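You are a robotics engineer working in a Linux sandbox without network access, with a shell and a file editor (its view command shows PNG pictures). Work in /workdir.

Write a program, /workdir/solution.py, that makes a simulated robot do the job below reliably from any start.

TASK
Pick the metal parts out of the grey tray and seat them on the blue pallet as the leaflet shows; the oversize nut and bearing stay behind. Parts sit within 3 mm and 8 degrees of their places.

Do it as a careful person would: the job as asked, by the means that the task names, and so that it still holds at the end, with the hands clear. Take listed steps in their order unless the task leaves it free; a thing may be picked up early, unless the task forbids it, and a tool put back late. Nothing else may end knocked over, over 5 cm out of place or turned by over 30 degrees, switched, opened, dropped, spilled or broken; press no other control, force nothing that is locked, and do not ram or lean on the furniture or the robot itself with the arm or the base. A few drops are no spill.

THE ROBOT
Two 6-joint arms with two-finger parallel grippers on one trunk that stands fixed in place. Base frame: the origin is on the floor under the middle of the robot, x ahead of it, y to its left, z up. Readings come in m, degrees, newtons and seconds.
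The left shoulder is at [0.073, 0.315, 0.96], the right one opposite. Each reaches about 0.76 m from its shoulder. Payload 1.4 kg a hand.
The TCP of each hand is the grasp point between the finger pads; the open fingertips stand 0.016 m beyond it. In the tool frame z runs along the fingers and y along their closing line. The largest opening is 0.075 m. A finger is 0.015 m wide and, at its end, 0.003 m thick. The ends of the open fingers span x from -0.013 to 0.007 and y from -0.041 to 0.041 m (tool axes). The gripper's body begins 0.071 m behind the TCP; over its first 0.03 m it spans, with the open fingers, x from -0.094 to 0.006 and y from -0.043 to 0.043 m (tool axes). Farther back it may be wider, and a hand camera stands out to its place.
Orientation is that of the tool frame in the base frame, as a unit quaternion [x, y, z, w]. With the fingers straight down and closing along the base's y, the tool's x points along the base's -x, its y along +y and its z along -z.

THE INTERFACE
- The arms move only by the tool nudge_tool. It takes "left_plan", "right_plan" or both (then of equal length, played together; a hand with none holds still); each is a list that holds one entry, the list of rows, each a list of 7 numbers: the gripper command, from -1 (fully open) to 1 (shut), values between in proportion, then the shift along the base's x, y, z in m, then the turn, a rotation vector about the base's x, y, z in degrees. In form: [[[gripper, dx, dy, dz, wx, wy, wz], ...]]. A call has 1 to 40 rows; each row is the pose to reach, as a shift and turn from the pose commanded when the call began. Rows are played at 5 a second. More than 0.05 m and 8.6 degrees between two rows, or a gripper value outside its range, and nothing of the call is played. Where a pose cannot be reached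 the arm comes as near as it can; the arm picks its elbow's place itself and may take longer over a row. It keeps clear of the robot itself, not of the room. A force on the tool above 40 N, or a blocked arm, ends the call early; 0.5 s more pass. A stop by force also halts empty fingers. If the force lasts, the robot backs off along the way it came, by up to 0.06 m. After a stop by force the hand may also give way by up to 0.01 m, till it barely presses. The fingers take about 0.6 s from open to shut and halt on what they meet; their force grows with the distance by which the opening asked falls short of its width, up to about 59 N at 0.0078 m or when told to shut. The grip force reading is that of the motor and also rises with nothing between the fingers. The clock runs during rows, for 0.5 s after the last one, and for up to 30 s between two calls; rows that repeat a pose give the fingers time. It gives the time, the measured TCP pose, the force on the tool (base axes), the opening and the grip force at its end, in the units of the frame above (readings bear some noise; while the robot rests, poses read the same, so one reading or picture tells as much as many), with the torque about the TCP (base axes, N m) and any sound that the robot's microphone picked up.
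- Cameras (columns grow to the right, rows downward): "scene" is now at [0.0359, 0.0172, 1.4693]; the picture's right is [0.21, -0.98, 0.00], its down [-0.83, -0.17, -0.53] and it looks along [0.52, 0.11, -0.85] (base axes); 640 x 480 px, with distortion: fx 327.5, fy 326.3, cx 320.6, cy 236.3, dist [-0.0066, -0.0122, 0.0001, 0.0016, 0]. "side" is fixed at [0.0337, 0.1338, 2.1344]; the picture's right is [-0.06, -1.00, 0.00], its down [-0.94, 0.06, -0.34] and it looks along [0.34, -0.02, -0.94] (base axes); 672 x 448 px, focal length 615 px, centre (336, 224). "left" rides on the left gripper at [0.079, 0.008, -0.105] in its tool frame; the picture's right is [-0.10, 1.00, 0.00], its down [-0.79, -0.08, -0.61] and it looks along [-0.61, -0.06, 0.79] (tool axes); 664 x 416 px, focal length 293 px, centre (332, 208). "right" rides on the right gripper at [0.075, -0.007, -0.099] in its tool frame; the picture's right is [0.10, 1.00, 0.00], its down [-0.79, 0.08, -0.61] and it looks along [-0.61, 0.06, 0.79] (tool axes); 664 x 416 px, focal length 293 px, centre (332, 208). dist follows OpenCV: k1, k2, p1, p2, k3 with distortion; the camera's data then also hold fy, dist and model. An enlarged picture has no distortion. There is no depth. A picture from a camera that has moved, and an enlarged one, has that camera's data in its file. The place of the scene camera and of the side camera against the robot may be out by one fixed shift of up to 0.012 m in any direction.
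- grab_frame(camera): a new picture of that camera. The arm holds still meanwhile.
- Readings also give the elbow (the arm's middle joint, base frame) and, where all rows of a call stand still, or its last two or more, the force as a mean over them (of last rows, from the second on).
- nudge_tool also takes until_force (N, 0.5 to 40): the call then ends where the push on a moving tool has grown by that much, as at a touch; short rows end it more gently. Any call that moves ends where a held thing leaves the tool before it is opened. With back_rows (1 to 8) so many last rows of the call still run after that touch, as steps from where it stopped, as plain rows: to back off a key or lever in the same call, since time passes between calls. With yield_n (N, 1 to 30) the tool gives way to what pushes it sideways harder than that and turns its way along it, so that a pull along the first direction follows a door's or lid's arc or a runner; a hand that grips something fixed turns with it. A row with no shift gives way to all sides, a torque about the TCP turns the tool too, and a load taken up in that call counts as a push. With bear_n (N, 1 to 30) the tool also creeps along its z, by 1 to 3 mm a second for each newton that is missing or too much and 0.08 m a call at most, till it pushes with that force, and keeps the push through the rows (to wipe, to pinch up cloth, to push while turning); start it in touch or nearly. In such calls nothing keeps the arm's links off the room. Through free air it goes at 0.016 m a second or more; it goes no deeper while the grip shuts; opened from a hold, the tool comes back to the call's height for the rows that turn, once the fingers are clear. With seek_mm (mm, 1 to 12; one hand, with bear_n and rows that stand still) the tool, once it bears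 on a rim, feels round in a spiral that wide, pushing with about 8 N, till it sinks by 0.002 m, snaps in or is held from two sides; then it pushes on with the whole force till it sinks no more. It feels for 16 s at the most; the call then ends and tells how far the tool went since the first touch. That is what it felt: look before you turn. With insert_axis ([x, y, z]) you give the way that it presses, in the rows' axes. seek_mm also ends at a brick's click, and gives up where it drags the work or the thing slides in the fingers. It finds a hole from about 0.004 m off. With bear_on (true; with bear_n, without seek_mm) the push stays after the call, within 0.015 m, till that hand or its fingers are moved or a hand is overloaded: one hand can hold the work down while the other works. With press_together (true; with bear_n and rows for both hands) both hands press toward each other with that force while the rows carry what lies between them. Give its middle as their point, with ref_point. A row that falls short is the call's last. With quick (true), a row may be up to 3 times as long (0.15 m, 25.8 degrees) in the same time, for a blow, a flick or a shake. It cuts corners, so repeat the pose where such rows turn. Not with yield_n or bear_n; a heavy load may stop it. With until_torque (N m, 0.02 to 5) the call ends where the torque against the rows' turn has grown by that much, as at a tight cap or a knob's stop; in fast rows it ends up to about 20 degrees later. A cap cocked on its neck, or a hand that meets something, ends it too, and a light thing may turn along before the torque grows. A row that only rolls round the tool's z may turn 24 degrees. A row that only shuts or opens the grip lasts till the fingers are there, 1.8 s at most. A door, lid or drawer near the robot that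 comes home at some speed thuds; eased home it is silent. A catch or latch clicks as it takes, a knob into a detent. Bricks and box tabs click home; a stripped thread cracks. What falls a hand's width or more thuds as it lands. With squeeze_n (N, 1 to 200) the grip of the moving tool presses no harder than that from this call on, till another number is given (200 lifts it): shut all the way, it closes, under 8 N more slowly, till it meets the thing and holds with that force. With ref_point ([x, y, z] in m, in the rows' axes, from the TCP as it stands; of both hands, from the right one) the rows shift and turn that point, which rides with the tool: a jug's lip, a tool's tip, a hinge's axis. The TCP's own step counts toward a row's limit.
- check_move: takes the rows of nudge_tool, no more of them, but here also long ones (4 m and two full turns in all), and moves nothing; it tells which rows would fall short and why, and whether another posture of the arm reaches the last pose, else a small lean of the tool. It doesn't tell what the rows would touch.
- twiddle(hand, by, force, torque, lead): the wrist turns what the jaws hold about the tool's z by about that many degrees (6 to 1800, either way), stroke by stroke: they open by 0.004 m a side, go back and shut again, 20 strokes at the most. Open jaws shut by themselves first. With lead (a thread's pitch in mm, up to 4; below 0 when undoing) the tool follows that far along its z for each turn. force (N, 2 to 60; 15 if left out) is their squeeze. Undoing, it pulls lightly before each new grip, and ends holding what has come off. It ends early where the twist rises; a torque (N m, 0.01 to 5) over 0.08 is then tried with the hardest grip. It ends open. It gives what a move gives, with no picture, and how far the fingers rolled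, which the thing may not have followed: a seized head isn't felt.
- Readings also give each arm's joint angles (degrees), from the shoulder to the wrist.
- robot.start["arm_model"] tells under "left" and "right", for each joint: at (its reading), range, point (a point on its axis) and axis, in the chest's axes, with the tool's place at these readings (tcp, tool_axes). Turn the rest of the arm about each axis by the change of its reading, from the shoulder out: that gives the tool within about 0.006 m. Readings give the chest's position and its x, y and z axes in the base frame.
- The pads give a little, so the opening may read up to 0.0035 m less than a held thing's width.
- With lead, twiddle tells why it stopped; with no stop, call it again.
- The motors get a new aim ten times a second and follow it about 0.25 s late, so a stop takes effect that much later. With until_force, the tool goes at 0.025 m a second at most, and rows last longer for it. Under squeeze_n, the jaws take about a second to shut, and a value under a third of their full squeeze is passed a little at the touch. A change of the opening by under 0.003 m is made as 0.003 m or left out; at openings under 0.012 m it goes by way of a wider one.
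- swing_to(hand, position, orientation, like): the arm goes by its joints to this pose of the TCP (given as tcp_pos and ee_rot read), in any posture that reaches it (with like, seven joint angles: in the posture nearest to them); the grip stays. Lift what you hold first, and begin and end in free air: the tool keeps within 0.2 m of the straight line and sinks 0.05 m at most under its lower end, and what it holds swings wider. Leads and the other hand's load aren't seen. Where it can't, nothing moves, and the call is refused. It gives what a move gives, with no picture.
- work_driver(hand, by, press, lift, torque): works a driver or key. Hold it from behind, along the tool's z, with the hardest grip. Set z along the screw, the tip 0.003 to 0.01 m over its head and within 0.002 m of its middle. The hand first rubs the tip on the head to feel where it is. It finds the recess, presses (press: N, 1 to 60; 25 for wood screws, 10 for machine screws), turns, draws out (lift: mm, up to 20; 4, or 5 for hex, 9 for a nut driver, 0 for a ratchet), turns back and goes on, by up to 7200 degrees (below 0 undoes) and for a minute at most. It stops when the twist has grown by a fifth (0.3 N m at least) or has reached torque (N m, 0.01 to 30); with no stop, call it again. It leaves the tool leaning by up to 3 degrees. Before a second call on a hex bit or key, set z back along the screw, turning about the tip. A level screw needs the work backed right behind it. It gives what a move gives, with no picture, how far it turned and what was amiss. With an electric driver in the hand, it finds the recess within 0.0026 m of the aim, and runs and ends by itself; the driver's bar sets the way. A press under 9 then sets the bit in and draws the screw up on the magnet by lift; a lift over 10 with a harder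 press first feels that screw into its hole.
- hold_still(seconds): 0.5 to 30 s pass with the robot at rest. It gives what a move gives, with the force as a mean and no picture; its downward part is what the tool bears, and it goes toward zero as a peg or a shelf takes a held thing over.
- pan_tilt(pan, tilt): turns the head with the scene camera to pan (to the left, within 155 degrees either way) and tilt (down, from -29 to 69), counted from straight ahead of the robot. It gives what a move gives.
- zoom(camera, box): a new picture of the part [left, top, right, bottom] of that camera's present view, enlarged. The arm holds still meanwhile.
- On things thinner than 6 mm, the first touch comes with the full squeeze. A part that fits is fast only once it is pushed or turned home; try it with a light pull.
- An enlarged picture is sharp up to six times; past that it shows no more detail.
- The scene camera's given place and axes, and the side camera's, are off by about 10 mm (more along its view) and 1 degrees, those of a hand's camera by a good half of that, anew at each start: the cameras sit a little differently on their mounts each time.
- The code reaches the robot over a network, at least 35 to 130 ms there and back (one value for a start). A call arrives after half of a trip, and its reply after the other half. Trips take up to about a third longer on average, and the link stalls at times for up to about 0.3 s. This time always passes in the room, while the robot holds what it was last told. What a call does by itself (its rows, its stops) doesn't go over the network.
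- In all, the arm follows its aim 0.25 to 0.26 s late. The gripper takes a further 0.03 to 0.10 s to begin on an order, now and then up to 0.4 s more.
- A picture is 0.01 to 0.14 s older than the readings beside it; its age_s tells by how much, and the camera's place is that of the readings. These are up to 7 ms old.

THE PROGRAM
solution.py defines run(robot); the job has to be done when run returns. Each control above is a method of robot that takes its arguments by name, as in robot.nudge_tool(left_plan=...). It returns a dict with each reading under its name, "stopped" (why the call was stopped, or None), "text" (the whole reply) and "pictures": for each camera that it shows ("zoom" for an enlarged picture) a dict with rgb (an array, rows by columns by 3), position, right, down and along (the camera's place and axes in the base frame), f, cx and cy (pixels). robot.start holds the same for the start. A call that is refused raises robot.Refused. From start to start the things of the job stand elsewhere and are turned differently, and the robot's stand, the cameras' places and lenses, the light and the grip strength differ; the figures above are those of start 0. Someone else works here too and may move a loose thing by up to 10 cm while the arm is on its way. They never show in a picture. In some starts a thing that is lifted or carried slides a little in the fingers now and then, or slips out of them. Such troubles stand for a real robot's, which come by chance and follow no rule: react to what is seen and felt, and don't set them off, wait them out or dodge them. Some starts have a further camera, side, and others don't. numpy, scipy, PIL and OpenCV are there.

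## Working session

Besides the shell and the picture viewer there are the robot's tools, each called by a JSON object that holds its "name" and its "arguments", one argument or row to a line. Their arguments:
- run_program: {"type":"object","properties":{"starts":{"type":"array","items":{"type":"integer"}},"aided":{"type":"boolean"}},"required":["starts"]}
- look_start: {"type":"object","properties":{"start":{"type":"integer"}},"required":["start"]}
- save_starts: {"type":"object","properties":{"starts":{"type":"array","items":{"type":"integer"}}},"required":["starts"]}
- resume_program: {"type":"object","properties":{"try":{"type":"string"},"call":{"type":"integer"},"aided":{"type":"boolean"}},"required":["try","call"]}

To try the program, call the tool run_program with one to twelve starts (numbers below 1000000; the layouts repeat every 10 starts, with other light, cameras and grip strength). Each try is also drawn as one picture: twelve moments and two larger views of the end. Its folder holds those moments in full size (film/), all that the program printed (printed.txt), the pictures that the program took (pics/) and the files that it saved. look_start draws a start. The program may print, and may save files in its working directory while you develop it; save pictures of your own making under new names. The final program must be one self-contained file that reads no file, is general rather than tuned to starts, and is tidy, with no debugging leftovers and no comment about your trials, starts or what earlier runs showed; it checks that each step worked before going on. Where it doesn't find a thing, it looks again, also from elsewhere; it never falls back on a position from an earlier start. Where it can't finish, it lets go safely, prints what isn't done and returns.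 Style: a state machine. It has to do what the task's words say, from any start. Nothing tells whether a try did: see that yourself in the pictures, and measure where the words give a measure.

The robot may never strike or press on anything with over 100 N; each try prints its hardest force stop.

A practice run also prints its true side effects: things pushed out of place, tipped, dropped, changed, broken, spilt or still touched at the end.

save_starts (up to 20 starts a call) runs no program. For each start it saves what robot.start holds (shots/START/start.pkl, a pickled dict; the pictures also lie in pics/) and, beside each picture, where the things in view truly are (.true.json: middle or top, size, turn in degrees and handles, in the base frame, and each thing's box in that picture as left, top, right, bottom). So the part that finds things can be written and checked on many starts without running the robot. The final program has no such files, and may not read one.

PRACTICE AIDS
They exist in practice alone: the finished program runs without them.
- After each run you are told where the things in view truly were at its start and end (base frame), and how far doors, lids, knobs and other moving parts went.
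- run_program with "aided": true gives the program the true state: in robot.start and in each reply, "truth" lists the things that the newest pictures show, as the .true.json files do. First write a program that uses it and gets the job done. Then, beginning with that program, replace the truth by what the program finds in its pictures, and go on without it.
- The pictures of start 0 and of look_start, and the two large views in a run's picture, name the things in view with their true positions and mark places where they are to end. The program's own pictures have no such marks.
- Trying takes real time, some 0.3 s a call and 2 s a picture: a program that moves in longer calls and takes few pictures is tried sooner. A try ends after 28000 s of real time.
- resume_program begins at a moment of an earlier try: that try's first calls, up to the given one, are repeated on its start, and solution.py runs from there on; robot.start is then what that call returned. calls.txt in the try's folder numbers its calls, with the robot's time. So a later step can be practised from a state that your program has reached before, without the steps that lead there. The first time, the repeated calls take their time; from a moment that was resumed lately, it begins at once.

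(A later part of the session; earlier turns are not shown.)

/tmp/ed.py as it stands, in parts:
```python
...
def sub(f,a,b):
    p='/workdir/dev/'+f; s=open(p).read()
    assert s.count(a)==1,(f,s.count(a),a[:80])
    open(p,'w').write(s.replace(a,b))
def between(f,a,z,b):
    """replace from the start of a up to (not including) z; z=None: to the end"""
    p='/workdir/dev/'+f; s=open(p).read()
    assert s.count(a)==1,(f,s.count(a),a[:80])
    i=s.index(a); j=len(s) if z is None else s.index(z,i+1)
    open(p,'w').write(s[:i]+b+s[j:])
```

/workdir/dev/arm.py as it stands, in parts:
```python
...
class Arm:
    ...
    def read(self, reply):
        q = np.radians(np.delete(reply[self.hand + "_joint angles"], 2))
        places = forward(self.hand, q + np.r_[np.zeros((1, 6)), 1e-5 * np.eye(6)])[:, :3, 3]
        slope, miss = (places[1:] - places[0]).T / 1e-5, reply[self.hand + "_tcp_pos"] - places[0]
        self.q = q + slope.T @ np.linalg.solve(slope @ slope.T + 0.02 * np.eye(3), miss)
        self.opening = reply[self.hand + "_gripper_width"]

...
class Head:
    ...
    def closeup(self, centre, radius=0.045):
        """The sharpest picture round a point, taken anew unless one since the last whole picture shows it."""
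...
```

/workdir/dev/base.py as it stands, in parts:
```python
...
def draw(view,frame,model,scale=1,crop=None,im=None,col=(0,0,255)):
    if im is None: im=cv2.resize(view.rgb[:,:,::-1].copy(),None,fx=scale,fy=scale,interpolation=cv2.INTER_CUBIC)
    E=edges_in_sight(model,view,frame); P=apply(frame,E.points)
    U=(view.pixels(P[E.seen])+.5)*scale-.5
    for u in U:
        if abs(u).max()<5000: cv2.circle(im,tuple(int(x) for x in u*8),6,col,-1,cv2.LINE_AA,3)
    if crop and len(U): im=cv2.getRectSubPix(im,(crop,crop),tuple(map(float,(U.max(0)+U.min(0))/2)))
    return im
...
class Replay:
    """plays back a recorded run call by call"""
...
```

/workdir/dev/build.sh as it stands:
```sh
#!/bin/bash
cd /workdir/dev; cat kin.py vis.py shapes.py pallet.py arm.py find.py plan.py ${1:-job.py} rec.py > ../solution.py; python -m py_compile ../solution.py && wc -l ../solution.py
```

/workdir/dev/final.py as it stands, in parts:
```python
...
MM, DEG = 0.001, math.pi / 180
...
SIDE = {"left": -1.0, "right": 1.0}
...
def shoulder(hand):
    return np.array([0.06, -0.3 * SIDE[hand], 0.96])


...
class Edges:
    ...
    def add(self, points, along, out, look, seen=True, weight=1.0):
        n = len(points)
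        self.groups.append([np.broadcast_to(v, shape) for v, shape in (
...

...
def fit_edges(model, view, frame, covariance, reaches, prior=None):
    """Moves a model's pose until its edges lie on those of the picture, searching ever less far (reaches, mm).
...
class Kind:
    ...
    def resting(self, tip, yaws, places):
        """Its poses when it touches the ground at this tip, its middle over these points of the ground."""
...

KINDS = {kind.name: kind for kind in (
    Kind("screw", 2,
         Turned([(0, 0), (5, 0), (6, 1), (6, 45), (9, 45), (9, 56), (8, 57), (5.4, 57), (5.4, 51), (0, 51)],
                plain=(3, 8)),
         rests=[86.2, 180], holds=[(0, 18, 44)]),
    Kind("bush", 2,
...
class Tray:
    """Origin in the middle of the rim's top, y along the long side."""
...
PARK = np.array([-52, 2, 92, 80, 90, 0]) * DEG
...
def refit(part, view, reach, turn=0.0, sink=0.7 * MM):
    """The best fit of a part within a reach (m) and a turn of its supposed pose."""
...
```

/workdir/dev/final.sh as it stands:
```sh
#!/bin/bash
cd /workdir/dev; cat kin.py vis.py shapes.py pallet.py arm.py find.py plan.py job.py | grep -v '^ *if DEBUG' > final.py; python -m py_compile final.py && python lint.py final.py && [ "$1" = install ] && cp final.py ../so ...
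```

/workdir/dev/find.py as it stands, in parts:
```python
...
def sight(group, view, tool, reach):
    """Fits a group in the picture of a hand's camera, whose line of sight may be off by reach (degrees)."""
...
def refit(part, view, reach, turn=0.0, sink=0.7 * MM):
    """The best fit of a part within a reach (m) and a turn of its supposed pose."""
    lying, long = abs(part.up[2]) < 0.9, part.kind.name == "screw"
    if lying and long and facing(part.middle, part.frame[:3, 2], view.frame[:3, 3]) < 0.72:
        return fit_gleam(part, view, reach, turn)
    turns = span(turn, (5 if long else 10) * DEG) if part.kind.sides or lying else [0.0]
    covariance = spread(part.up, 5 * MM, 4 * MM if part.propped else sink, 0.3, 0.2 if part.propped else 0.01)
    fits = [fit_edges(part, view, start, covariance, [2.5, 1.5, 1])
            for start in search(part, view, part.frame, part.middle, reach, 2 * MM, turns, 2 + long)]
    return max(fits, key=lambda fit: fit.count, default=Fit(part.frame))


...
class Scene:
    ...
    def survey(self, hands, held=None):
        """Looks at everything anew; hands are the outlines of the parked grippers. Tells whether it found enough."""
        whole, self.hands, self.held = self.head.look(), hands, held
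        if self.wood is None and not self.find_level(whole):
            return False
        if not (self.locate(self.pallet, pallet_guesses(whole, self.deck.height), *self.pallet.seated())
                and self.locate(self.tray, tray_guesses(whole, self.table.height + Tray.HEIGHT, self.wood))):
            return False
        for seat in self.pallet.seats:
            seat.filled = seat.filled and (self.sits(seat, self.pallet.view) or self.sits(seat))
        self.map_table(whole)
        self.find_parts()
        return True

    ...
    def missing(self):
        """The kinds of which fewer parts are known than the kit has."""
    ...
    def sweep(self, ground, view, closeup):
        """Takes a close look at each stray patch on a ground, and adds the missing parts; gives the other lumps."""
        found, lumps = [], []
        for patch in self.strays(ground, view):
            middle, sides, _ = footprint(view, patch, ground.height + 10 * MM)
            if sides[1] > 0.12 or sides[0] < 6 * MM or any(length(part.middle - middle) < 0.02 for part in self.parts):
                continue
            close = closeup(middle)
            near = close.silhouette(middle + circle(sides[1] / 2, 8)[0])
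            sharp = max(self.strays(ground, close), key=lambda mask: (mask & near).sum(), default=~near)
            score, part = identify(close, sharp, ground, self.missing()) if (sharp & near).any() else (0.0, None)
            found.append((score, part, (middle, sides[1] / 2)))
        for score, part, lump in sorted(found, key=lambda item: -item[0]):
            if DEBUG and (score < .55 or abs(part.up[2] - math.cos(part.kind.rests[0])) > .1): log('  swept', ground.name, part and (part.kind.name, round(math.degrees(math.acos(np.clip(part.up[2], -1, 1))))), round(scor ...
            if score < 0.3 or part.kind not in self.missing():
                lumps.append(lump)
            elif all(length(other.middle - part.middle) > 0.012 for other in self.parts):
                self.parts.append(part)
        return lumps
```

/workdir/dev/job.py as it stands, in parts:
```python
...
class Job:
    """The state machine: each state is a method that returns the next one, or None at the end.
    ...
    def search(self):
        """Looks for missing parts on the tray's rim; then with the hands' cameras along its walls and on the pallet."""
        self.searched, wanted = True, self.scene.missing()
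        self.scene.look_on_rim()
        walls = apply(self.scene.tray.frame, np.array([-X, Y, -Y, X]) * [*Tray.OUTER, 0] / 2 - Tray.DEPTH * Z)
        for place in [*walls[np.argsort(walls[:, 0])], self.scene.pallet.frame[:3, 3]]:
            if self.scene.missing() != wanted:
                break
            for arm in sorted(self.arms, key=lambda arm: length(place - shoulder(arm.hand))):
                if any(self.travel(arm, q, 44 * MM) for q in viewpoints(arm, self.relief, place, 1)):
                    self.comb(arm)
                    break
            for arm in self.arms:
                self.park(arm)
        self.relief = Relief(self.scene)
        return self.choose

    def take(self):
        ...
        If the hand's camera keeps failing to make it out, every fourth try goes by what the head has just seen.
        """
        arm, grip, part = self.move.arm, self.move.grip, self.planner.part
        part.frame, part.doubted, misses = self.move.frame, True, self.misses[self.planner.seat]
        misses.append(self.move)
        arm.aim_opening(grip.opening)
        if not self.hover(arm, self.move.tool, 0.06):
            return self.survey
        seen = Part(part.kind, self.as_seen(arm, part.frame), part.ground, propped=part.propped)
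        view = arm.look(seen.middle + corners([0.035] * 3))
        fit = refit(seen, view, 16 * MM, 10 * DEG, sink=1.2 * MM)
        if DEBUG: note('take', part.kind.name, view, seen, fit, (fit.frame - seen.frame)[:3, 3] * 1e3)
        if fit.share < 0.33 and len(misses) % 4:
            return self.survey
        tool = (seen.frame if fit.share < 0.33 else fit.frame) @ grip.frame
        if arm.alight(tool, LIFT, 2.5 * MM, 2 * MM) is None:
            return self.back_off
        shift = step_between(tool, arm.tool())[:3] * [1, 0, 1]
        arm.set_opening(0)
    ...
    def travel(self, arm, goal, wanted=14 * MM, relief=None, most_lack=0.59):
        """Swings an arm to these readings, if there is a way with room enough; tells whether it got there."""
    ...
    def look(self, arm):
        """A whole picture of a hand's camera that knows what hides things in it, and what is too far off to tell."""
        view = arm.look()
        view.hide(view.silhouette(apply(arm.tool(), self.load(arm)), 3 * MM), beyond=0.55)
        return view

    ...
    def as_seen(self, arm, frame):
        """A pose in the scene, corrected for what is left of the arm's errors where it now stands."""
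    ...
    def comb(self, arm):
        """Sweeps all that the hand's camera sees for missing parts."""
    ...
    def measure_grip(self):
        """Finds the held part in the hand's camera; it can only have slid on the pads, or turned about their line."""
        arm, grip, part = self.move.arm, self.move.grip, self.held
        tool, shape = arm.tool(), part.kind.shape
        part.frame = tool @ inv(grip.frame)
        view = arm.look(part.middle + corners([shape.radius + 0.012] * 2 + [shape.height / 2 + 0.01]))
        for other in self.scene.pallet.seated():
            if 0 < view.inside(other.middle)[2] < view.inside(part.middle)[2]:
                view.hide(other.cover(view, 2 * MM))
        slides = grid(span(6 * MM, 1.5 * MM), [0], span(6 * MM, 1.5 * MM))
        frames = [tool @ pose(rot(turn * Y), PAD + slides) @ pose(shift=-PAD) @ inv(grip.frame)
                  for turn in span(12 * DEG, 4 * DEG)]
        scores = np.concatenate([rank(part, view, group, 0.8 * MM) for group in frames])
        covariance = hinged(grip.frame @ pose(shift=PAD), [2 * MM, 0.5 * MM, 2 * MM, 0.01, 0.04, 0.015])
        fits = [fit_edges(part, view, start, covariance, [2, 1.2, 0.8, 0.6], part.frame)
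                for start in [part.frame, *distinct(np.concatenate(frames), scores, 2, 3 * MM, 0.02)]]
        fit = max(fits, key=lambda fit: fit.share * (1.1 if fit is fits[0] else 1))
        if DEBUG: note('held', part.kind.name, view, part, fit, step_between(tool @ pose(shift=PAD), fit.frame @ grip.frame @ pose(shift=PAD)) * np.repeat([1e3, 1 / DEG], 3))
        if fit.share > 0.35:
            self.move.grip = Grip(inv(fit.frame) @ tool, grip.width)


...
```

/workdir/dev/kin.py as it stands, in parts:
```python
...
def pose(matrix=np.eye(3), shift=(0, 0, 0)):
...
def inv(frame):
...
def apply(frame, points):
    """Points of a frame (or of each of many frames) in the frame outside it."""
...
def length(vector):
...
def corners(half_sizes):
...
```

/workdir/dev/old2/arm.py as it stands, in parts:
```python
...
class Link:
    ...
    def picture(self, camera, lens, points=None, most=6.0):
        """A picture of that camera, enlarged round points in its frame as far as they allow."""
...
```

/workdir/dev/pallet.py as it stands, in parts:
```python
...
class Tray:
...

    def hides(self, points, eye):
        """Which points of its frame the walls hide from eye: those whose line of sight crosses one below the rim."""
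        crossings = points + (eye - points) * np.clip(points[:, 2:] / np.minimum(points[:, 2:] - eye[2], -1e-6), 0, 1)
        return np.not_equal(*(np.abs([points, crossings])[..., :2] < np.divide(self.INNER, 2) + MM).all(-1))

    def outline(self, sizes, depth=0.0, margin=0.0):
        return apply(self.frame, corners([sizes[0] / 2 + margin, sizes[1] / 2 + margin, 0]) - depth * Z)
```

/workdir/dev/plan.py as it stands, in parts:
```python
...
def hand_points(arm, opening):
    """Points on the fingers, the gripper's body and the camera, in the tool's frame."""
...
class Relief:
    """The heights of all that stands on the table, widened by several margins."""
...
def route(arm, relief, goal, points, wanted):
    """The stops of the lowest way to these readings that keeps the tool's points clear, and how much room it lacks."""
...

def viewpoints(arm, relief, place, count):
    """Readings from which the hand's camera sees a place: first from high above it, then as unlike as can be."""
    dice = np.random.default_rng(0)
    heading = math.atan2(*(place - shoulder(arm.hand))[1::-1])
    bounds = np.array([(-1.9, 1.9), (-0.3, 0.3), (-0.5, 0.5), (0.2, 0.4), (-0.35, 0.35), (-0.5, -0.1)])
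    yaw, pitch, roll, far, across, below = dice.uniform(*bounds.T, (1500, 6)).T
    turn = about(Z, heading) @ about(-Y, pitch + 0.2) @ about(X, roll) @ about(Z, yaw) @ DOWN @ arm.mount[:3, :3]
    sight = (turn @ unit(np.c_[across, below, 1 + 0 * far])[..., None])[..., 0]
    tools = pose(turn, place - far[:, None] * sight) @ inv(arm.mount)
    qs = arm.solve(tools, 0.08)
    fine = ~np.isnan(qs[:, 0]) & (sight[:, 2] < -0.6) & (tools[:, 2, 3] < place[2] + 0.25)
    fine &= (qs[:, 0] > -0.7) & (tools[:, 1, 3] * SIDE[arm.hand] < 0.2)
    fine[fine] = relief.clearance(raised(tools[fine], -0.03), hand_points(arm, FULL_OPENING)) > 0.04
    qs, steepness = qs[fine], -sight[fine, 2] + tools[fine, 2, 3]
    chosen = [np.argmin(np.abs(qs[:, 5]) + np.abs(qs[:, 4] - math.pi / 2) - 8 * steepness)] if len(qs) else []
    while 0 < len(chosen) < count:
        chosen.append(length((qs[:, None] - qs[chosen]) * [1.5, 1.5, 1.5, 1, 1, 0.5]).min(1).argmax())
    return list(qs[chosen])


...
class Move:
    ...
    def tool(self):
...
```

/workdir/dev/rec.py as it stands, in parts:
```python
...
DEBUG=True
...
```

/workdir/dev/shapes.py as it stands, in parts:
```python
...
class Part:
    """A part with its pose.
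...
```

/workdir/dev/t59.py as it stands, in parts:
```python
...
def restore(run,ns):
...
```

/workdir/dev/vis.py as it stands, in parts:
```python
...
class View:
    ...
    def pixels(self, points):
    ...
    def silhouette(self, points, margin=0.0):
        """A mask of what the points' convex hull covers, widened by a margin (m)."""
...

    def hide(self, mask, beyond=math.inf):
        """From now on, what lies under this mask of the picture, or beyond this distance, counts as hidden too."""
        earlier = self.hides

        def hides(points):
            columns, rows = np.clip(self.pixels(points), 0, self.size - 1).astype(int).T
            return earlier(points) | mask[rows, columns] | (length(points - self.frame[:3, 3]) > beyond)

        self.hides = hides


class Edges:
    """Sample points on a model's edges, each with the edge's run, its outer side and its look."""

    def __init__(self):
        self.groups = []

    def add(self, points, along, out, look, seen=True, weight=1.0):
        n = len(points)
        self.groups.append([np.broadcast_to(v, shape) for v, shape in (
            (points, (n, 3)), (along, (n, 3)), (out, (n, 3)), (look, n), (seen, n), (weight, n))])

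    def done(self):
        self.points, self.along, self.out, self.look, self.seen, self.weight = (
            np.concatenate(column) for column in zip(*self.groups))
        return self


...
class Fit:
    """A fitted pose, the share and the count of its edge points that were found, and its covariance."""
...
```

```bash
cd /workdir/dev; export OMP_NUM_THREADS=1; mkdir -p old9; cp kin.py vis.py shapes.py pallet.py arm.py find.py plan.py job.py rec.py old9/; cat > /tmp/e.py <<'EOF'
from ed import *
between('vis.py','    def hide(self, mask','class Edges:','''    def hide(self, test):
        """From now on, the points that pass this test count as hidden too."""
        earlier = self.hides
        self.hides = lambda points: earlier(points) | test(points)

    def mask_off(self, mask, beyond=math.inf):
        """Hides what lies under this mask of the picture, or beyond this distance."""
        self.hide(lambda points: mask[tuple(np.clip(self.pixels(points), 0, self.size - 1).astype(int).T[::-1])]
                  | (length(points - self.frame[:3, 3]) > beyond))


''')
sub('job.py','view.hide(view.silhouette(apply(arm.tool()','view.mask_off(view.silhouette(apply(arm.tool()')
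sub('job.py','view.hide(other.cover','view.mask_off(other.cover')
sub('pallet.py','''    def outline(self, sizes''','''    def screen(self, view, offset=np.eye(4)):
        """Tells a picture what the walls hide in it, where the tray seems moved by offset; gives the picture."""
        inward = inv(offset @ self.frame)
        view.hide(lambda points: self.hides(apply(inward, points), apply(inward, view.frame[:3, 3])))
        return view

    def outline(self, sizes''')
sub('find.py','''    return max(fits, key=lambda fit: fit.count, default=Fit(part.frame))
''','''    fit = max(fits, key=lambda fit: fit.count, default=Fit(part.frame))
    edges = part.edges(apply(inv(fit.frame), view.frame[:3, 3]))
    hidden = view.hides(apply(fit.frame, edges.points[edges.seen])).mean()
    return Fit(fit.frame, fit.share * min(1, 2.5 * (1 - hidden)))
''')
sub('find.py','''"""The best fit of a part within a reach (m) and a turn of its supposed pose."""''','''"""The best fit of a part within a reach (m) and a turn of its supposed pose; a mostly hidden one counts less."""''')
sub('find.py','''            close = closeup(middle)
''','''            close = self.tray.screen(closeup(middle))
''')
sub('find.py','''        for seat in self.pallet.seats:
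            seat.filled = seat.filled and''','''        self.tray.screen(self.tray.view)
        for seat in self.pallet.seats:
            seat.filled = seat.filled and''')
sub('job.py','''        seen = Part(part.kind, self.as_seen(arm, part.frame), part.ground, propped=part.propped)
        view = arm.look(seen.middle + corners([0.035] * 3))
''','''        offset = self.as_seen(arm, np.eye(4))
        seen = Part(part.kind, offset @ part.frame, part.ground, propped=part.propped)
        view = self.scene.tray.screen(arm.look(seen.middle + corners([0.035] * 3)), offset)
''')
EOF
PYTHONPATH=. python /tmp/e.py; cat ed.py; sed -n '/    def hide(self/,/^class Edges/p' vis.py; grep -n "fit\.count\|\.covariance" *.py | grep -v "^t[0-9]\|^good\|^cand\|^final\|^exp\|cal"
cat > t84.py <<'EOF'
# replays a run with the present sources up to a call, printing the log
import sys,os,math,traceback as _tb
exec(open('/workdir/dev/base.py').read()); exec(open('/workdir/dev/job.py').read())
def play(run,until,loud=10**9):
    global DEBUG,log,note,say
    r=Replay('/workdir/runs/'+run); job=Job(r); state=job.prepare
    def log(*a):
        if r.i>=loud: print(r.i,*a)
    def note(what,name,view,model,fit,*more):
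        if r.i>=loud and what in('identify','take','still'): print(r.i,' ',what,name,'%.2f'%fit.share,np.round(apply(fit.frame,model.kind.middle)*1e3),np.round(fit.frame[:3,2],2),*more)
    say=lambda m:'%s %.1f'%(m.arm and m.arm.hand,m.cost); DEBUG=True
    while state and r.i<until:
        log(state.__name__); state=state()
    return job,r,state
if __name__=='__main__': job,r,state=play(sys.argv[1],int(sys.argv[2]),int(sys.argv[3]))
EOF
python t84.py 040_start122 239 233 2>&1 | tail -40
```

```text
import sys
def sub(f,a,b):
    p='/workdir/dev/'+f; s=open(p).read()
    assert s.count(a)==1,(f,s.count(a),a[:80])
    open(p,'w').write(s.replace(a,b))
def between(f,a,z,b):
    """replace from the start of a up to (not including) z; z=None: to the end"""
    p='/workdir/dev/'+f; s=open(p).read()
    assert s.count(a)==1,(f,s.count(a),a[:80])
    i=s.index(a); j=len(s) if z is None else s.index(z,i+1)
    open(p,'w').write(s[:i]+b+s[j:])
    def hide(self, test):
        """From now on, the points that pass this test count as hidden too."""
        earlier = self.hides
        self.hides = lambda points: earlier(points) | test(points)

    def mask_off(self, mask, beyond=math.inf):
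        """Hides what lies under this mask of the picture, or beyond this distance."""
        self.hide(lambda points: mask[tuple(np.clip(self.pixels(points), 0, self.size - 1).astype(int).T[::-1])]
                  | (length(points - self.frame[:3, 3]) > beyond))


class Edges:
arm.py:90:        noise = 4 * fit.covariance + hinged(inv(fit.frame) @ self.tool(), [0.7 * MM] * 3 + [0.003] * 3)
find.py:91:    return max(fits, key=lambda fit: fit.count)
find.py:174:    fit = max(fits, key=lambda fit: fit.count, default=Fit(part.frame))
job.py:357:            if DEBUG: note('pallet', '', view, group, fit, step_between(arm.tool(), fit.frame @ inv(group.frame) @ arm.tool()) * np.repeat([1e3, 1 / DEG], 3), fit.count)
job.py:358:            if fit.share > 0.55 and fit.count > 100:
vis.py:215:        self.frame, self.share, self.count, self.covariance = frame, share, count, covariance
236   still oversize bearing 0.86 [549.  78. 808.] [ 0. -0.  1.] 0.5120481927710844
236   still key 0.87 [412.  18. 808.] [-0.01  0.    1.  ] 0.9041950113378685
236   still bearing 0.93 [408. 208. 808.] [-0.01  0.    1.  ] 0.729235880398671
236   still key 0.86 [552. 202. 808.] [-0.02 -0.    1.  ] 0.7388651616839537
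236   still nut 0.81 [563. 142. 808.] [0. 0. 1.] 0.7283236994219653
236   still oversize nut 0.75 [401.  84. 810.] [0. 0. 1.] 0.6916975145425701
236   still collar 0.86 [558.  12. 808.] [-0. -0.  1.] 0.5938566552901023
236   still nut 0.85 [401. 272. 808.] [0. 0. 1.] 0.7295373665480427
236   still pulley 0.92 [478. 179. 815.] [0.01 0.01 1.  ] 0.9611955951756685
236   still collar 0.87 [415. 142. 808.] [-0. -0.  1.] 0.6152304609218436
237   identify bush 0.37 [360.  76. 814.] [-0. -0.  1.] [0.74 0.91 0.25 0.11 0.  ]
237   identify bush 0.26 [382.  83. 814.] [ 0.05 -0.98 -0.18] [  0.74   0.57   0.2    0.02 100.3 ]
237   identify bush 0.26 [382.  83. 814.] [ 0.05 -0.98 -0.18] [  0.74   0.57   0.2    0.02 100.3 ]
237   identify bush 0.33 [372.  81. 814.] [-0. -0. -1.] [  0.74   0.96   0.27   0.12 180.  ]
237   identify bush 0.28 [378.  82. 818.] [0.48 0.01 0.88] [ 0.74  0.98  0.27  0.09 20.  ]
237   identify bush 0.33 [359.  70. 817.] [0.24 0.32 0.92] [ 0.74  0.88  0.23  0.07 20.  ]
237   identify bush 0.21 [365.  82. 818.] [-0.19  0.24  0.95] [ 0.74  0.98  0.28  0.07 20.  ]
237   identify bush 0.24 [370.  78. 818.] [-0.25  0.07  0.96] [ 0.74  1.    0.32  0.09 20.  ]
237   identify bush 0.37 [366.  70. 818.] [-0.22 -0.27  0.94] [ 0.74  0.95  0.29  0.12 20.  ]
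237   identify bush 0.36 [360.  78. 818.] [ 0.17 -0.28  0.95] [ 0.74  0.95  0.25  0.1  20.  ]
237   identify bush 0.31 [367.  82. 817.] [ 0.33 -0.04 -0.94] [  0.74   0.94   0.28   0.09 160.  ]
237   identify bush 0.36 [366.  71. 816.] [ 0.25  0.23 -0.94] [  0.74   0.9    0.27   0.09 160.  ]
237   identify bush 0.28 [365.  76. 817.] [-0.24  0.33 -0.92] [  0.74   0.98   0.27   0.08 160.  ]
237   identify bush 0.17 [361.  78. 817.] [-0.36  0.01 -0.93] [  0.74   1.     0.27   0.06 160.  ]
237   identify bush 0.18 [367.  79. 817.] [-0.22 -0.27 -0.94] [  0.74   0.99   0.27   0.06 160.  ]
237   identify bush 0.20 [367.  72. 817.] [ 0.25 -0.26 -0.93] [  0.74   1.     0.29   0.07 160.  ]
237   swept tray ('bush', 180) 0.12 [373.01  78.93 811.52]
```

```bash
cd /workdir/dev; export OMP_NUM_THREADS=1; python t84.py 040_start122 245 241 2>&1 | grep -v still | grep -E "100.3|swept|search|Error|choose" | head
```

```text
244   identify bush 0.14 [369.  80. 814.] [ 0.51  0.84 -0.18] [  0.7    0.96   0.4    0.07 100.3 ]
244   identify bush 0.21 [370.  85. 814.] [-0.93 -0.32 -0.18] [  0.7    0.76   0.27   0.05 100.3 ]
244   swept tray ('bush', 161) 0.12 [370.    74.71 811.52]
255   identify bush 0.31 [366.  72. 814.] [ 0.07 -0.98 -0.18] [  0.78   0.99   0.45   0.22 100.3 ]
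255   identify bush 0.23 [365.  76. 814.] [-0.93  0.31 -0.18] [  0.78   0.92   0.5    0.15 100.3 ]
255   swept tray ('bush', 100) 0.22 [368.04  81.41 811.52]
266   identify bush 0.20 [360.  77. 814.] [ 0.98 -0.1  -0.18] [  0.8    0.88   0.52   0.13 100.3 ]
266   identify bush 0.29 [360.  75. 814.] [-0.98 -0.05 -0.18] [  0.8    0.94   0.57   0.21 100.3 ]
266   swept tray ('bush', 100) 0.21 [365.04  85.39 811.52]
268   swept table None 0.0 [ 689.91 -185.92  747.52]
```

```bash
cd /workdir/dev; cat t59.py; sed -n '/    def hides(self, points, opening/,/^    def [a-g,i-z]/p' arm.py
```

```text
# scene + calibrated arms of a recorded run
from t50 import *
import t50
def restore(run,ns):
    sc=scene_at(run,ns); r=Replay('/workdir/runs/'+run); link=Link(r); R=pickle.load(open('/workdir/runs/'+run+'/rec.pkl','rb'))
    for a,d in zip(link.arms,R['arms']):
        a.mount=d['mount']; a.adopt(d['errors']); a.sightings=d['sightings']; qs=np.array([s[0] for s in a.sightings]); a.offset=(a.tool(qs)-forward(a.hand,qs))[:,:3,3].mean(0); a.q=PARK
    return sc,link
if __name__=='__main__':
    sc,link=restore('027_start74',[523])
    print([(p.kind.name,p.middle,p.frame[:3,0]) for p in sc.parts],sc.lumps,[a.offset for a in link.arms])
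    seat=[s for s in sc.pallet.seats if s.kind.name=='nut' and not s.filled][0]; part=[p for p in sc.parts if p.kind.name=='nut'][0]
    pl=Planner(link.arms,sc,part,seat)
    for a in link.arms:
        for g in pl.grips:
            print(a.hand,round(math.degrees(math.copysign(math.acos(min(1,-g.frame[2,2])),-g.frame[2,0]))),g.width,pl.efforts(a,g,part.frame[None])[0],pl.seating(a,g).cost)
    print(len(pl.spots[0]),pl.spots[1].min())
    print(pl.taking().cost)
    def hides(self, points, opening):
        """Which points, given in the tool's frame, the fingers or the gripper's body hide from the camera."""
        eye, half, margin = self.mount[:3, 3], opening / 2, 1.2 * MM
        run = points - eye

        def crossing(axis, level):
            part = (level - eye[axis]) / np.where(np.abs(run[..., axis]) < 1e-9, 1e-9, run[..., axis])
            return (part > 0) & (part < 1), np.moveaxis(eye + part[..., None] * run, -1, 0)

        met, (x, y, z) = crossing(0, 0.007)
        finger = (z < TIP[2] + margin) & (np.abs(y) > half - margin) & (np.abs(y) < half + finger_thickness(z) + margin)
        hidden = met & (finger | (z < -0.055))
        for side in (-1, 1):
            met, (x, y, z) = crossing(1, side * (half - 0.4 * MM))
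            hidden |= met & (z < TIP[2] + margin) & (x < 0.007 + margin) & (x > finger_back(z) - margin)
        return hidden

    def send(self, commands):
```

```bash
cd /workdir/dev; export OMP_NUM_THREADS=1; cat > t85.py <<'EOF'
from t84 import *
import t84
G=vars(t84); got=[]; ident=G['identify']
def spy(view,patch,ground,kinds):
    out=ident(view,patch,ground,kinds); got.append((view,patch,ground,out)); return out
G['identify']=spy
job,r,state=play('040_start122',245)
ims=[]
for view,patch,ground,out in got[-5:-1]:
    if ground.name!='tray': continue
    k=KINDS['bush']; best=[]
    for yaw in range(0,360,30):
        p=Part(k,k.resting(k.rests[1],yaw*DEG,np.array([.359,.075,ground.height])),ground); f=refit(p,view,6*MM,15*DEG); best.append((f.share,yaw,f))
    s,yaw,f=max(best,key=lambda b:b[0]); print(round(s,2),yaw,apply(f.frame,k.middle)*1e3,f.frame[:3,2],'| got',round(out[0],2))
    p.frame=f.frame; im=draw(view,f.frame,p,2,400); ims.append(im)
    v=view.rgb.copy(); view.rgb=np.where(patch[...,None],255,v).astype(np.uint8); ims.append(draw(view,f.frame,p,2,400)); view.rgb=v
cv2.imwrite('/tmp/m.png',np.vstack([np.hstack(ims[0::2]),np.hstack(ims[1::2])]))
EOF
python t85.py
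```

```text
0.76 270 [359.7   74.24 814.27] [-0.94 -0.3  -0.18] | got 0.12
0.31 270 [360.99  75.72 814.31] [-0.97 -0.14 -0.18] | got 0.22
0.53 300 [359.37  75.03 814.29] [-0.94 -0.3  -0.18] | got 0.21
```

View /tmp/m.png

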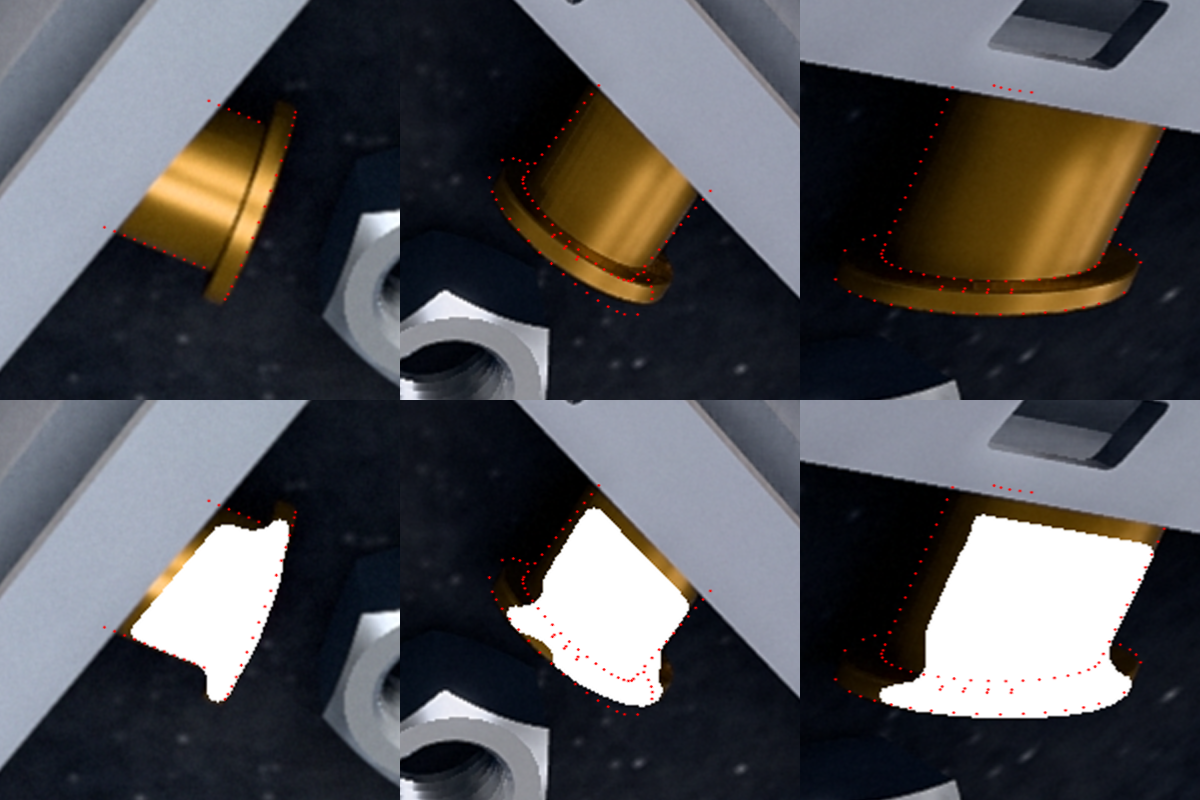

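```bash
cd /workdir/dev; export OMP_NUM_THREADS=1; cat > /tmp/e.py <<'EOF'
from ed import *
between('plan.py','def viewpoints(','    heading =','''def viewpoints(arm, relief, place, count, wall=0 * X):
    """Readings from which the hand's camera sees a place: first from high above it, then as unlike as can be.

    wall: the direction from the place to a wall beside it, over which the camera must not look.
    """
    dice = np.random.default_rng(0)
''')
sub('plan.py','''    fine &= (qs[:, 0] > -0.7) & (tools[:, 1, 3] * SIDE[arm.hand] < 0.2)
''','''    fine &= (qs[:, 0] > -0.7) & (tools[:, 1, 3] * SIDE[arm.hand] < 0.2) & (sight @ wall >= 0)
''')
EOF
PYTHONPATH=. python /tmp/e.py; cat > t86.py <<'EOF'
from t59 import *
for s in range(112,122):
    sc,link=restore('039_start%d'%s,[]); relief=Relief(sc); out=[]
    for side in np.array([-X,Y,-Y,X]):
        place=apply(sc.tray.frame,side*[*Tray.OUTER,0]/2-Tray.DEPTH*Z); wall=sc.tray.frame[:3,:3]@side
        place=apply(sc.tray.frame,side*(np.array([*Tray.FOAM,0])/2-.02)-Tray.DEPTH*Z)
        t=''
        for arm in sorted(link.arms,key=lambda a:length(place-shoulder(a.hand))):
            V=viewpoints(arm,relief,place,3,wall); V=[q for i,q in enumerate(V) if all(abs(q-p).max()>0 for p in V[:i])]
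            if V:
                arm.q=PARK; lack=route(arm,relief,V[0],hand_points(arm,.075),44*MM)[1]
                eye=(arm.tool(V[0])@arm.mount)[:3,3]; t+=' %s%d in%.0f up%.0f l%.1f'%(arm.hand[0],len(V),-(eye-place)@wall*1e3,(eye-place)[2]*1e3,lack)
            else: t+=' %s-'%arm.hand[0]
        out.append('%s:%s'%(np.round(wall[:2]).astype(int),t))
    print(s,' | '.join(out))
EOF
python t86.py
```

```text
039_start112 14 True 10s missing [] filled 0 []
112 [-1  0]: l3 in14 up275 l0.0 r3 in9 up327 l0.0 | [0 1]: l3 in2 up317 l0.0 r1 in253 up259 l0.0 | [ 0 -1]: r3 in18 up293 l0.0 l3 in74 up338 l0.0 | [1 0]: l3 in61 up342 l0.0 r3 in219 up318 l0.0
039_start113 14 True 11s missing [] filled 0 []
113 [-1  0]: l3 in13 up262 l0.0 r3 in38 up320 l0.0 | [0 1]: l3 in29 up274 l0.0 r3 in170 up335 l0.0 | [ 0 -1]: r3 in48 up336 l0.0 l3 in195 up294 l0.0 | [1 0]: l3 in52 up342 l0.0 r3 in127 up355 l0.0
039_start114 14 True 10s missing [] filled 0 []
114 [-1  0]: l3 in4 up333 l0.0 r3 in24 up316 l0.0 | [0 1]: l3 in12 up291 l0.0 r- | [ 0 -1]: l3 in68 up338 l0.0 r3 in15 up328 l0.0 | [1 0]: l3 in191 up333 l0.0 r-
039_start115 14 True 11s missing [] filled 0 []
115 [-1  0]: l3 in2 up315 l0.0 r3 in4 up306 l0.0 | [0 1]: l3 in4 up314 l0.0 r- | [ 0 -1]: l3 in97 up314 l0.0 r3 in28 up364 l0.0 | [1 0]: l3 in151 up291 l0.0 r3 in72 up327 l0.0
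039_start116 14 True 12s missing [] filled 0 []
116 [-1  0]: l3 in4 up352 l0.0 r3 in11 up329 l0.0 | [0 1]: l3 in14 up262 l0.0 r- | [ 0 -1]: l3 in72 up338 l0.0 r3 in35 up328 l0.0 | [1 0]: l3 in146 up301 l0.0 r-
039_start117 14 True 10s missing [] filled 0 []
117 [-1  0]: l3 in9 up262 l0.0 r3 in8 up244 l0.0 | [0 1]: l3 in0 up308 l0.0 r3 in165 up333 l0.0 | [ 0 -1]: r3 in31 up336 l0.0 l3 in68 up342 l0.0 | [1 0]: l3 in56 up342 l0.0 r3 in117 up356 l0.0
039_start118 14 True 10s missing [] filled 0 []
118 [-1  0]: l3 in12 up267 l0.0 r3 in27 up327 l0.0 | [0 1]: l3 in35 up288 l0.0 r- | [ 0 -1]: l3 in96 up291 l0.0 r3 in2 up293 l0.0 | [1 0]: l3 in62 up339 l0.0 r3 in151 up281 l0.0
039_start119 14 True 6s missing [] filled 0 []
119 [-1  0]: l3 in27 up352 l0.0 r3 in32 up327 l0.0 | [0 1]: l3 in4 up289 l0.0 r3 in194 up328 l0.0 | [ 0 -1]: r3 in7 up316 l0.0 l3 in103 up308 l0.0 | [1 0]: l3 in54 up338 l0.0 r3 in47 up336 l0.0
039_start120 14 True 6s missing [] filled 0 []
120 [-1  0]: l3 in3 up333 l0.0 r2 in9 up306 l0.0 | [0 1]: l3 in62 up308 l0.0 r- | [ 0 -1]: l3 in67 up338 l0.0 r3 in30 up275 l0.0 | [1 0]: l3 in68 up342 l0.0 r-
039_start121 14 True 7s missing [] filled 0 []
121 [-1  0]: l3 in20 up274 l0.0 r3 in10 up327 l0.0 | [0 1]: l3 in5 up277 l0.0 r3 in166 up332 l0.0 | [ 0 -1]: r3 in7 up333 l0.0 l3 in81 up338 l0.0 | [1 0]: l3 in169 up308 l0.0 r3 in66 up335 l0.0
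```

```bash
cd /workdir/dev; export OMP_NUM_THREADS=1; cat > /tmp/e.py <<'EOF'
from ed import *
between('plan.py','def viewpoints(','    heading =','''def viewpoints(arm, relief, place, count, wall=0 * X, seed=0):
    """Readings from which the hand's camera sees a place: first from high above it, then as unlike as can be.

    wall: the direction from the place to a wall beside it, over which the camera had better not look.
    """
    dice = np.random.default_rng(seed)
''')
sub('plan.py',''' < 0.2) & (sight @ wall >= 0)
''',''' < 0.2)
''')
sub('plan.py','''-sight[fine, 2] + tools[fine, 2, 3]''','''-sight[fine, 2] + tools[fine, 2, 3] - (sight[fine] @ wall < 0)''')
between('pallet.py','    def hides(self, points, eye)','    def screen','''    def hides(self, points, eye):
        """Which points of its frame the walls hide from eye: those whose line of sight crosses one below the rim."""
        crossings = points + (eye - points) * np.clip(points[:, 2:] / np.minimum(points[:, 2:] - eye[2], -1e-6), 0, 1)
        inside, through_top, over_tray = ((np.abs(places[:, :2]) < np.divide(sizes, 2) - margin).all(1) for
                                          places, sizes, margin in ((points, self.INNER, 0), (crossings, self.INNER, 2 * MM), (crossings, self.OUTER, 0)))
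        return (points[:, 2] < -MM) & np.where(inside, ~through_top, over_tray)

''')
between('pallet.py','    def hides(self, points, eye)','    def screen','''    def hides(self, points, eye):
        """Which points of its frame the walls hide from eye: those whose line of sight crosses one below the rim."""
        def within(places, sizes, margin=0.0):
            return (np.abs(places[:, :2]) < np.divide(sizes, 2) + margin).all(1)

        crossings = points + (eye - points) * np.clip(points[:, 2:] / np.minimum(points[:, 2:] - eye[2], -1e-6), 0, 1)
        return (points[:, 2] < -MM) & np.where(within(points, self.INNER), ~within(crossings, self.INNER, -2 * MM),
                                               within(crossings, self.OUTER))

    def nooks(self, eye):
        """For each wall, the nearest first: the place by its foot that it hides from eye, and the way to the wall."""
        for out in sorted(np.array([X, Y, -X, -Y]) @ self.frame[:3, :3].T, key=lambda out: out[0]):
            wall = self.frame[:3, 3] + out * (np.abs(out @ self.frame[:3, :2]) @ np.add(self.INNER, self.OUTER) / 4)
            inside = (eye - wall) @ out > 0
            toward = out if inside else -out
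            yield wall - 0.03 * toward - (self.DEPTH if inside else self.HEIGHT) * Z, toward

''')
between('job.py','        walls = apply(self.scene.tray.frame','                    self.comb(arm)','''        nooks = [*self.scene.tray.nooks(self.head.whole.frame[:3, 3]), (self.scene.pallet.frame[:3, 3], 0 * X)]
        for place, wall in nooks:
            if self.scene.missing() != wanted:
                break
            for arm in sorted(self.arms, key=lambda arm: length(place - shoulder(arm.hand))):
                if any(self.travel(arm, q, 44 * MM) for q in viewpoints(arm, self.relief, place, 1, wall, self.dice)):
''')
sub('find.py','''    fits = [fit_edges(part, view, start, covariance, [2.5, 1.5, 1])
            for start in search(part, view, part.frame, part.middle, reach, 2 * MM, turns, 2 + long)]
    fit = max(fits, key=lambda fit: fit.count, default=Fit(part.frame))
''','''    starts = [*search(part, view, part.frame, part.middle, reach, 2 * MM, turns, 2 + long), part.frame]
    fit = max((fit_edges(part, view, start, covariance, [2.5, 1.5, 1]) for start in starts), key=lambda fit: fit.count)
''')
EOF
PYTHONPATH=. python /tmp/e.py; ./final.sh; cat > t86.py <<'EOF'
from t59 import *
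dice=np.random.default_rng(1)
for s in range(112,122):
    sc,link=restore('039_start%d'%s,[]); relief=Relief(sc); out=[]
    for place,wall in sc.tray.nooks(sc.head.whole.frame[:3,3]):
        t=''
        for arm in sorted(link.arms,key=lambda a:length(place-shoulder(a.hand))):
            V=viewpoints(arm,relief,place,1,wall,dice)
            if V:
                arm.q=PARK; lack=route(arm,relief,V[0],hand_points(arm,.075),44*MM)[1]
                eye=(arm.tool(V[0])@arm.mount)[:3,3]; t+=' %s in%.0f up%.0f l%.1f'%(arm.hand[0],-(eye-place)@wall*1e3,(eye-place)[2]*1e3,lack); break
            else: t+=' %s-'%arm.hand[0]
        out.append('%s %s:%s'%(np.round(place*1e3).astype(int),np.round(wall[:2]).astype(int),t))
    print(s,' | '.join(out))
EOF
python t86.py | grep -v True; python t85.py
```

```text
undefined []
unused []
unused attrs set()
long []
2263 final.py
112 [379 145 804] [-1  0]: l in14 up271 l0.0 | [488 368 740] [ 0 -1]: l in2 up327 l0.0 | [495 -75 740] [0 1]: r in120 up298 l0.0 | [663 149 740] [-1  0]: l in-111 up349 l0.0
113 [354  45 810] [-1  0]: l in15 up298 l0.0 | [461 269 746] [ 0 -1]: l in27 up323 l0.0 | [ 470 -174  746] [0 1]: r in25 up354 l0.0 | [638  51 746] [-1  0]: l in-185 up314 l0.0
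114 [419 179 800] [-1  0]: l in38 up342 l0.0 | [519  10 800] [ 0 -1]: l in174 up305 l0.0 | [546 392 736] [ 0 -1]: l in3 up334 l0.0 | [702 158 736] [-1  0]: l in-225 up291 l0.0
115 [246 224 815] [-1  0]: l in4 up266 l0.0 | [353 448 751] [ 0 -1]: l in8 up307 l0.0 | [362  65 815] [ 0 -1]: l in81 up298 l0.0 | [530 230 751] [-1  0]: l in22 up326 l0.0
116 [384 216 807] [-1  0]: l in4 up323 l0.0 | [470 449 743] [ 0 -1]: l in5 up315 l0.0 | [521   9 743] [0 1]: l in19 up333 l0.0 | [667 248 743] [-1  0]: l in-76 up347 l0.0
117 [337  73 815] [-1  0]: l in11 up274 l0.0 | [ 446 -150  751] [0 1]: r in76 up320 l0.0 | [452 293 751] [ 0 -1]: l in30 up355 l0.0 | [621  69 751] [-1  0]: l in-100 up314 l0.0
118 [333 197 810] [-1  0]: l in31 up353 l0.0 | [444 419 746] [ 0 -1]: l in42 up345 l0.0 | [446  36 810] [ 0 -1]: l in129 up314 l0.0 | [617 199 746] [-1  0]: l in21 up317 l0.0
119 [299 113 810] [-1  0]: l in14 up310 l0.0 | [ 403 -113  746] [0 1]: r in107 up307 l0.0 | [419 330 746] [ 0 -1]: l in15 up343 l0.0 | [583 103 746] [-1  0]: l in17 up299 l0.0
120 [416 274 807] [-1  0]: l in3 up263 l0.0 | [501 508 743] [ 0 -1]: l in26 up336 l0.0 | [547 128 807] [ 0 -1]: l in68 up292 l0.0 | [698 309 743] [-1  0]: l in-252 up296 l0.0
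121 [282  94 815] [-1  0]: l in3 up296 l0.0 | [366 327 751] [ 0 -1]: l in21 up343 l0.0 | [ 420 -113  751] [0 1]: r in9 up333 l0.0 | [564 128 751] [-1  0]: l in37 up328 l0.0Traceback (most recent call last):
  File "/workdir/dev/t85.py", line 7, in <module>
    job,r,state=play('040_start122',245)
                ~~~~^^^^^^^^^^^^^^^^^^^^
  File "/workdir/dev/t84.py", line 13, in play
    log(state.__name__); state=state()
                               ~~~~~^^
  File "<string>", line 172, in take
  File "<string>", line 337, in hover
  File "<string>", line 333, in travel
  File "<string>", line 181, in swing
  File "<string>", line 163, in settle
  File "<string>", line 298, in call
  File "<string>", line 30, in f
AssertionError: (177, 'grab_frame', 'swing_to')
```

```bash
cd /workdir/dev; export OMP_NUM_THREADS=1; sed -n '228,240p' ../runs/040_start122/calls.txt | cut -c1-120
```

```text
228 449.5 s nudge_tool
229 450.9 s nudge_tool
230 452.4 s nudge_tool
231 459.6 s nudge_tool
232 462.7 s nudge_tool
233 463.5 s swing_to
234 463.6 s grab_frame
235 463.6 s zoom
236 464.0 s zoom
237 465.1 s zoom
238 466.4 s zoom
239 466.6 s zoom
240 466.8 s zoom
```

```bash
cd /workdir/dev; export OMP_NUM_THREADS=1; sed -i 's/^FILLED=.*/FILLED={4:3}/' rec.py; ./build.sh
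```

```text
2352 ../solution.py
```

{"name": "resume_program", "arguments": {
  "try": "040_start122",
  "call": 233,
  "aided": true
}}

```text
start 122: the program ran to its end; ended at 2058 s after 926 calls; force stops 0; side effects: none; picture: runs/041_start122/film.png
truly, at the start (base frame, m): kit pallet middle [0.468, -0.264, 0.761], turned 64.0 degrees; cap screw middle [0.491, 0.262, 0.812], turned 9.0 degrees; cap screw middle [0.489, 0.036, 0.812], turned -14.0 degrees; bronze bush middle [0.566, 0.275, 0.817], turned -89.0 degrees; bronze bush middle [0.494, 0.111, 0.817], turned -89.0 degrees; shaft collar middle [0.567, 0.015, 0.811], turned 111.0 degrees; shaft collar middle [0.423, 0.146, 0.811], turned -14.0 degrees; toothed pulley middle [0.487, 0.183, 0.817], turned -89.0 degrees; ball bearing middle [0.417, 0.212, 0.811], turned -89.0 degrees; steel nut middle [0.571, 0.146, 0.811], turned -75.0 degrees; steel nut middle [0.41, 0.276, 0.811], turned -48.0 degrees; parallel key middle [0.561, 0.205, 0.81], turned -27.0 degrees; parallel key middle [0.421, 0.022, 0.81], turned 15.0 degrees; oversize nut middle [0.41, 0.088, 0.813], turned -69.0 degrees; oversize bearing middle [0.558, 0.081, 0.811], turned -89.0 degrees; grey picking tray middle [0.485, 0.147, 0.799], turned 1.0 degrees
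truly, at the end (base frame, m): kit pallet middle [0.468, -0.264, 0.761], turned 64.0 degrees; cap screw middle [0.378, -0.327, 0.775], turned 11.0 degrees; cap screw middle [0.402, -0.276, 0.775], turned -66.0 degrees; bronze bush middle [0.37, 0.073, 0.817], turned 135.0 degrees; bronze bush middle [0.433, -0.213, 0.777], turned -104.0 degrees; shaft collar middle [0.451, -0.3, 0.772], turned 82.0 degrees; shaft collar middle [0.427, -0.351, 0.772], turned -97.0 degrees; toothed pulley middle [0.48, -0.241, 0.778], turned -42.0 degrees; ball bearing middle [0.507, -0.18, 0.767], turned -65.0 degrees; steel nut middle [0.497, -0.329, 0.766], turned -176.0 degrees; steel nut middle [0.474, -0.376, 0.766], turned 4.0 degrees; parallel key middle [0.555, -0.208, 0.767], turned -117.0 degrees; parallel key middle [0.525, -0.271, 0.767], turned 64.0 degrees
Not seated: bush.
real 1316 cpu 404
```

```bash
cd /workdir/dev; export OMP_NUM_THREADS=1; grep -vE "^[0-9]+ (survey|choose|deliver|back_off|insert|line_up|set_down)$|miss|sits bush 0.0|SETTLE" ../runs/041_start122/log.txt | awk '$1>55 && $1<260' | cut -c1-110 | grep -v "pallet  0.[6-9]" | head -90
```

```text
73   swept tray ('bush', 180) 0.12 [372.8  79.  811.5]
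76 search
80   swept tray ('bush', 100) 0.32 [361.3  73.9 811.5]
81   swept pallet None 0.0 [ 473.7 -151.4  772.5]
83 bush 1 NONE
83 make_room
83 key L3.2 a0 t0 j6=46 w20 @0.41,0.02,0.80
83 take
86   take key 0.64 [0.2 0.5 1.4]
88 grip 19.3 off [-0.3  1.6  0.9]
89 L3.3 a0 t0 j6=55 w20 @0.29,-0.13,0.74
95 down [-2.   0.8 -0.3]
106   swept tray ('bush', 180) 0.13 [372.7  79.1 811.5]
109 search
113   swept tray ('bush', 100) 0.2 [361.2  77.2 811.5]
124   swept tray ('bush', 100) 0.36 [361.5  83.6 811.5]
125   swept table None 0.0 [ 549.3 -143.2  747.5]
127 bush 1 NONE
127 make_room
127 drag
127 DRAG [ 33.3 -49.9   0. ] L13.2 a-100 t0 j6=-9 w0 @0.37,0.08,0.82
137   swept tray ('bush', 25) 0.13 [373.8  71.2 811.5]
140 search
145   swept tray ('bush', 100) 0.18 [362.4  68.6 811.5]
158   swept tray ('bush', 100) 0.51 [361.5  76.7 811.5]
158   swept tray None 0.0 [499.   34.  811.5]
160   swept table None 0.0 [541.4 -91.6 747.5]
160   swept table None 0.0 [762.1  40.1 747.5]
162 bush L22.4 a-117 t-16 j6=37 w29 @0.37,0.07,0.82 ROUGH100
162 take
165   take bush 0.51 [-0.2 -0.1 -0.1]
177   swept tray ('bush', 24) 0.13 [373.8  71.2 811.5]
180 search
185   swept tray ('bush', 100) 0.36 [363.   68.1 811.5]
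188 bush L22.6 a-117 t-16 j6=37 w29 @0.37,0.07,0.82 ROUGH100
188 take
191   take bush 0.50 [-0.3  0.7 -0.2]
203   swept tray ('bush', 24) 0.14 [373.8  70.7 811.5]
206 search
210   swept tray ('bush', 100) 0.35 [365.2  66.8 811.5]
211   swept pallet None 0.0 [ 446.3 -130.5  772.5]
214 bush L25.0 a-117 t-16 j6=37 w29 @0.37,0.07,0.82 ROUGH100
214 take
217   take bush 0.46 [-0.4  0.8 -0.2]
229   swept tray ('bush', 158) 0.14 [373.5  70.7 811.5]
232 search
237   swept tray ('bush', 100) 0.37 [362.5  67.4 811.5]
238   swept pallet None 0.0 [ 478.7 -130.9  772.5]
239   swept table None 0.0 [712.5   0.2 747.5]
242 bush L33.7 a-117 t-17 j6=37 w29 @0.37,0.07,0.82 ROUGH100
242 take
245   take bush 0.55 [ 1.   0.3 -0.2]
257   swept tray ('bush', 25) 0.14 [373.5  71.1 811.5]
```

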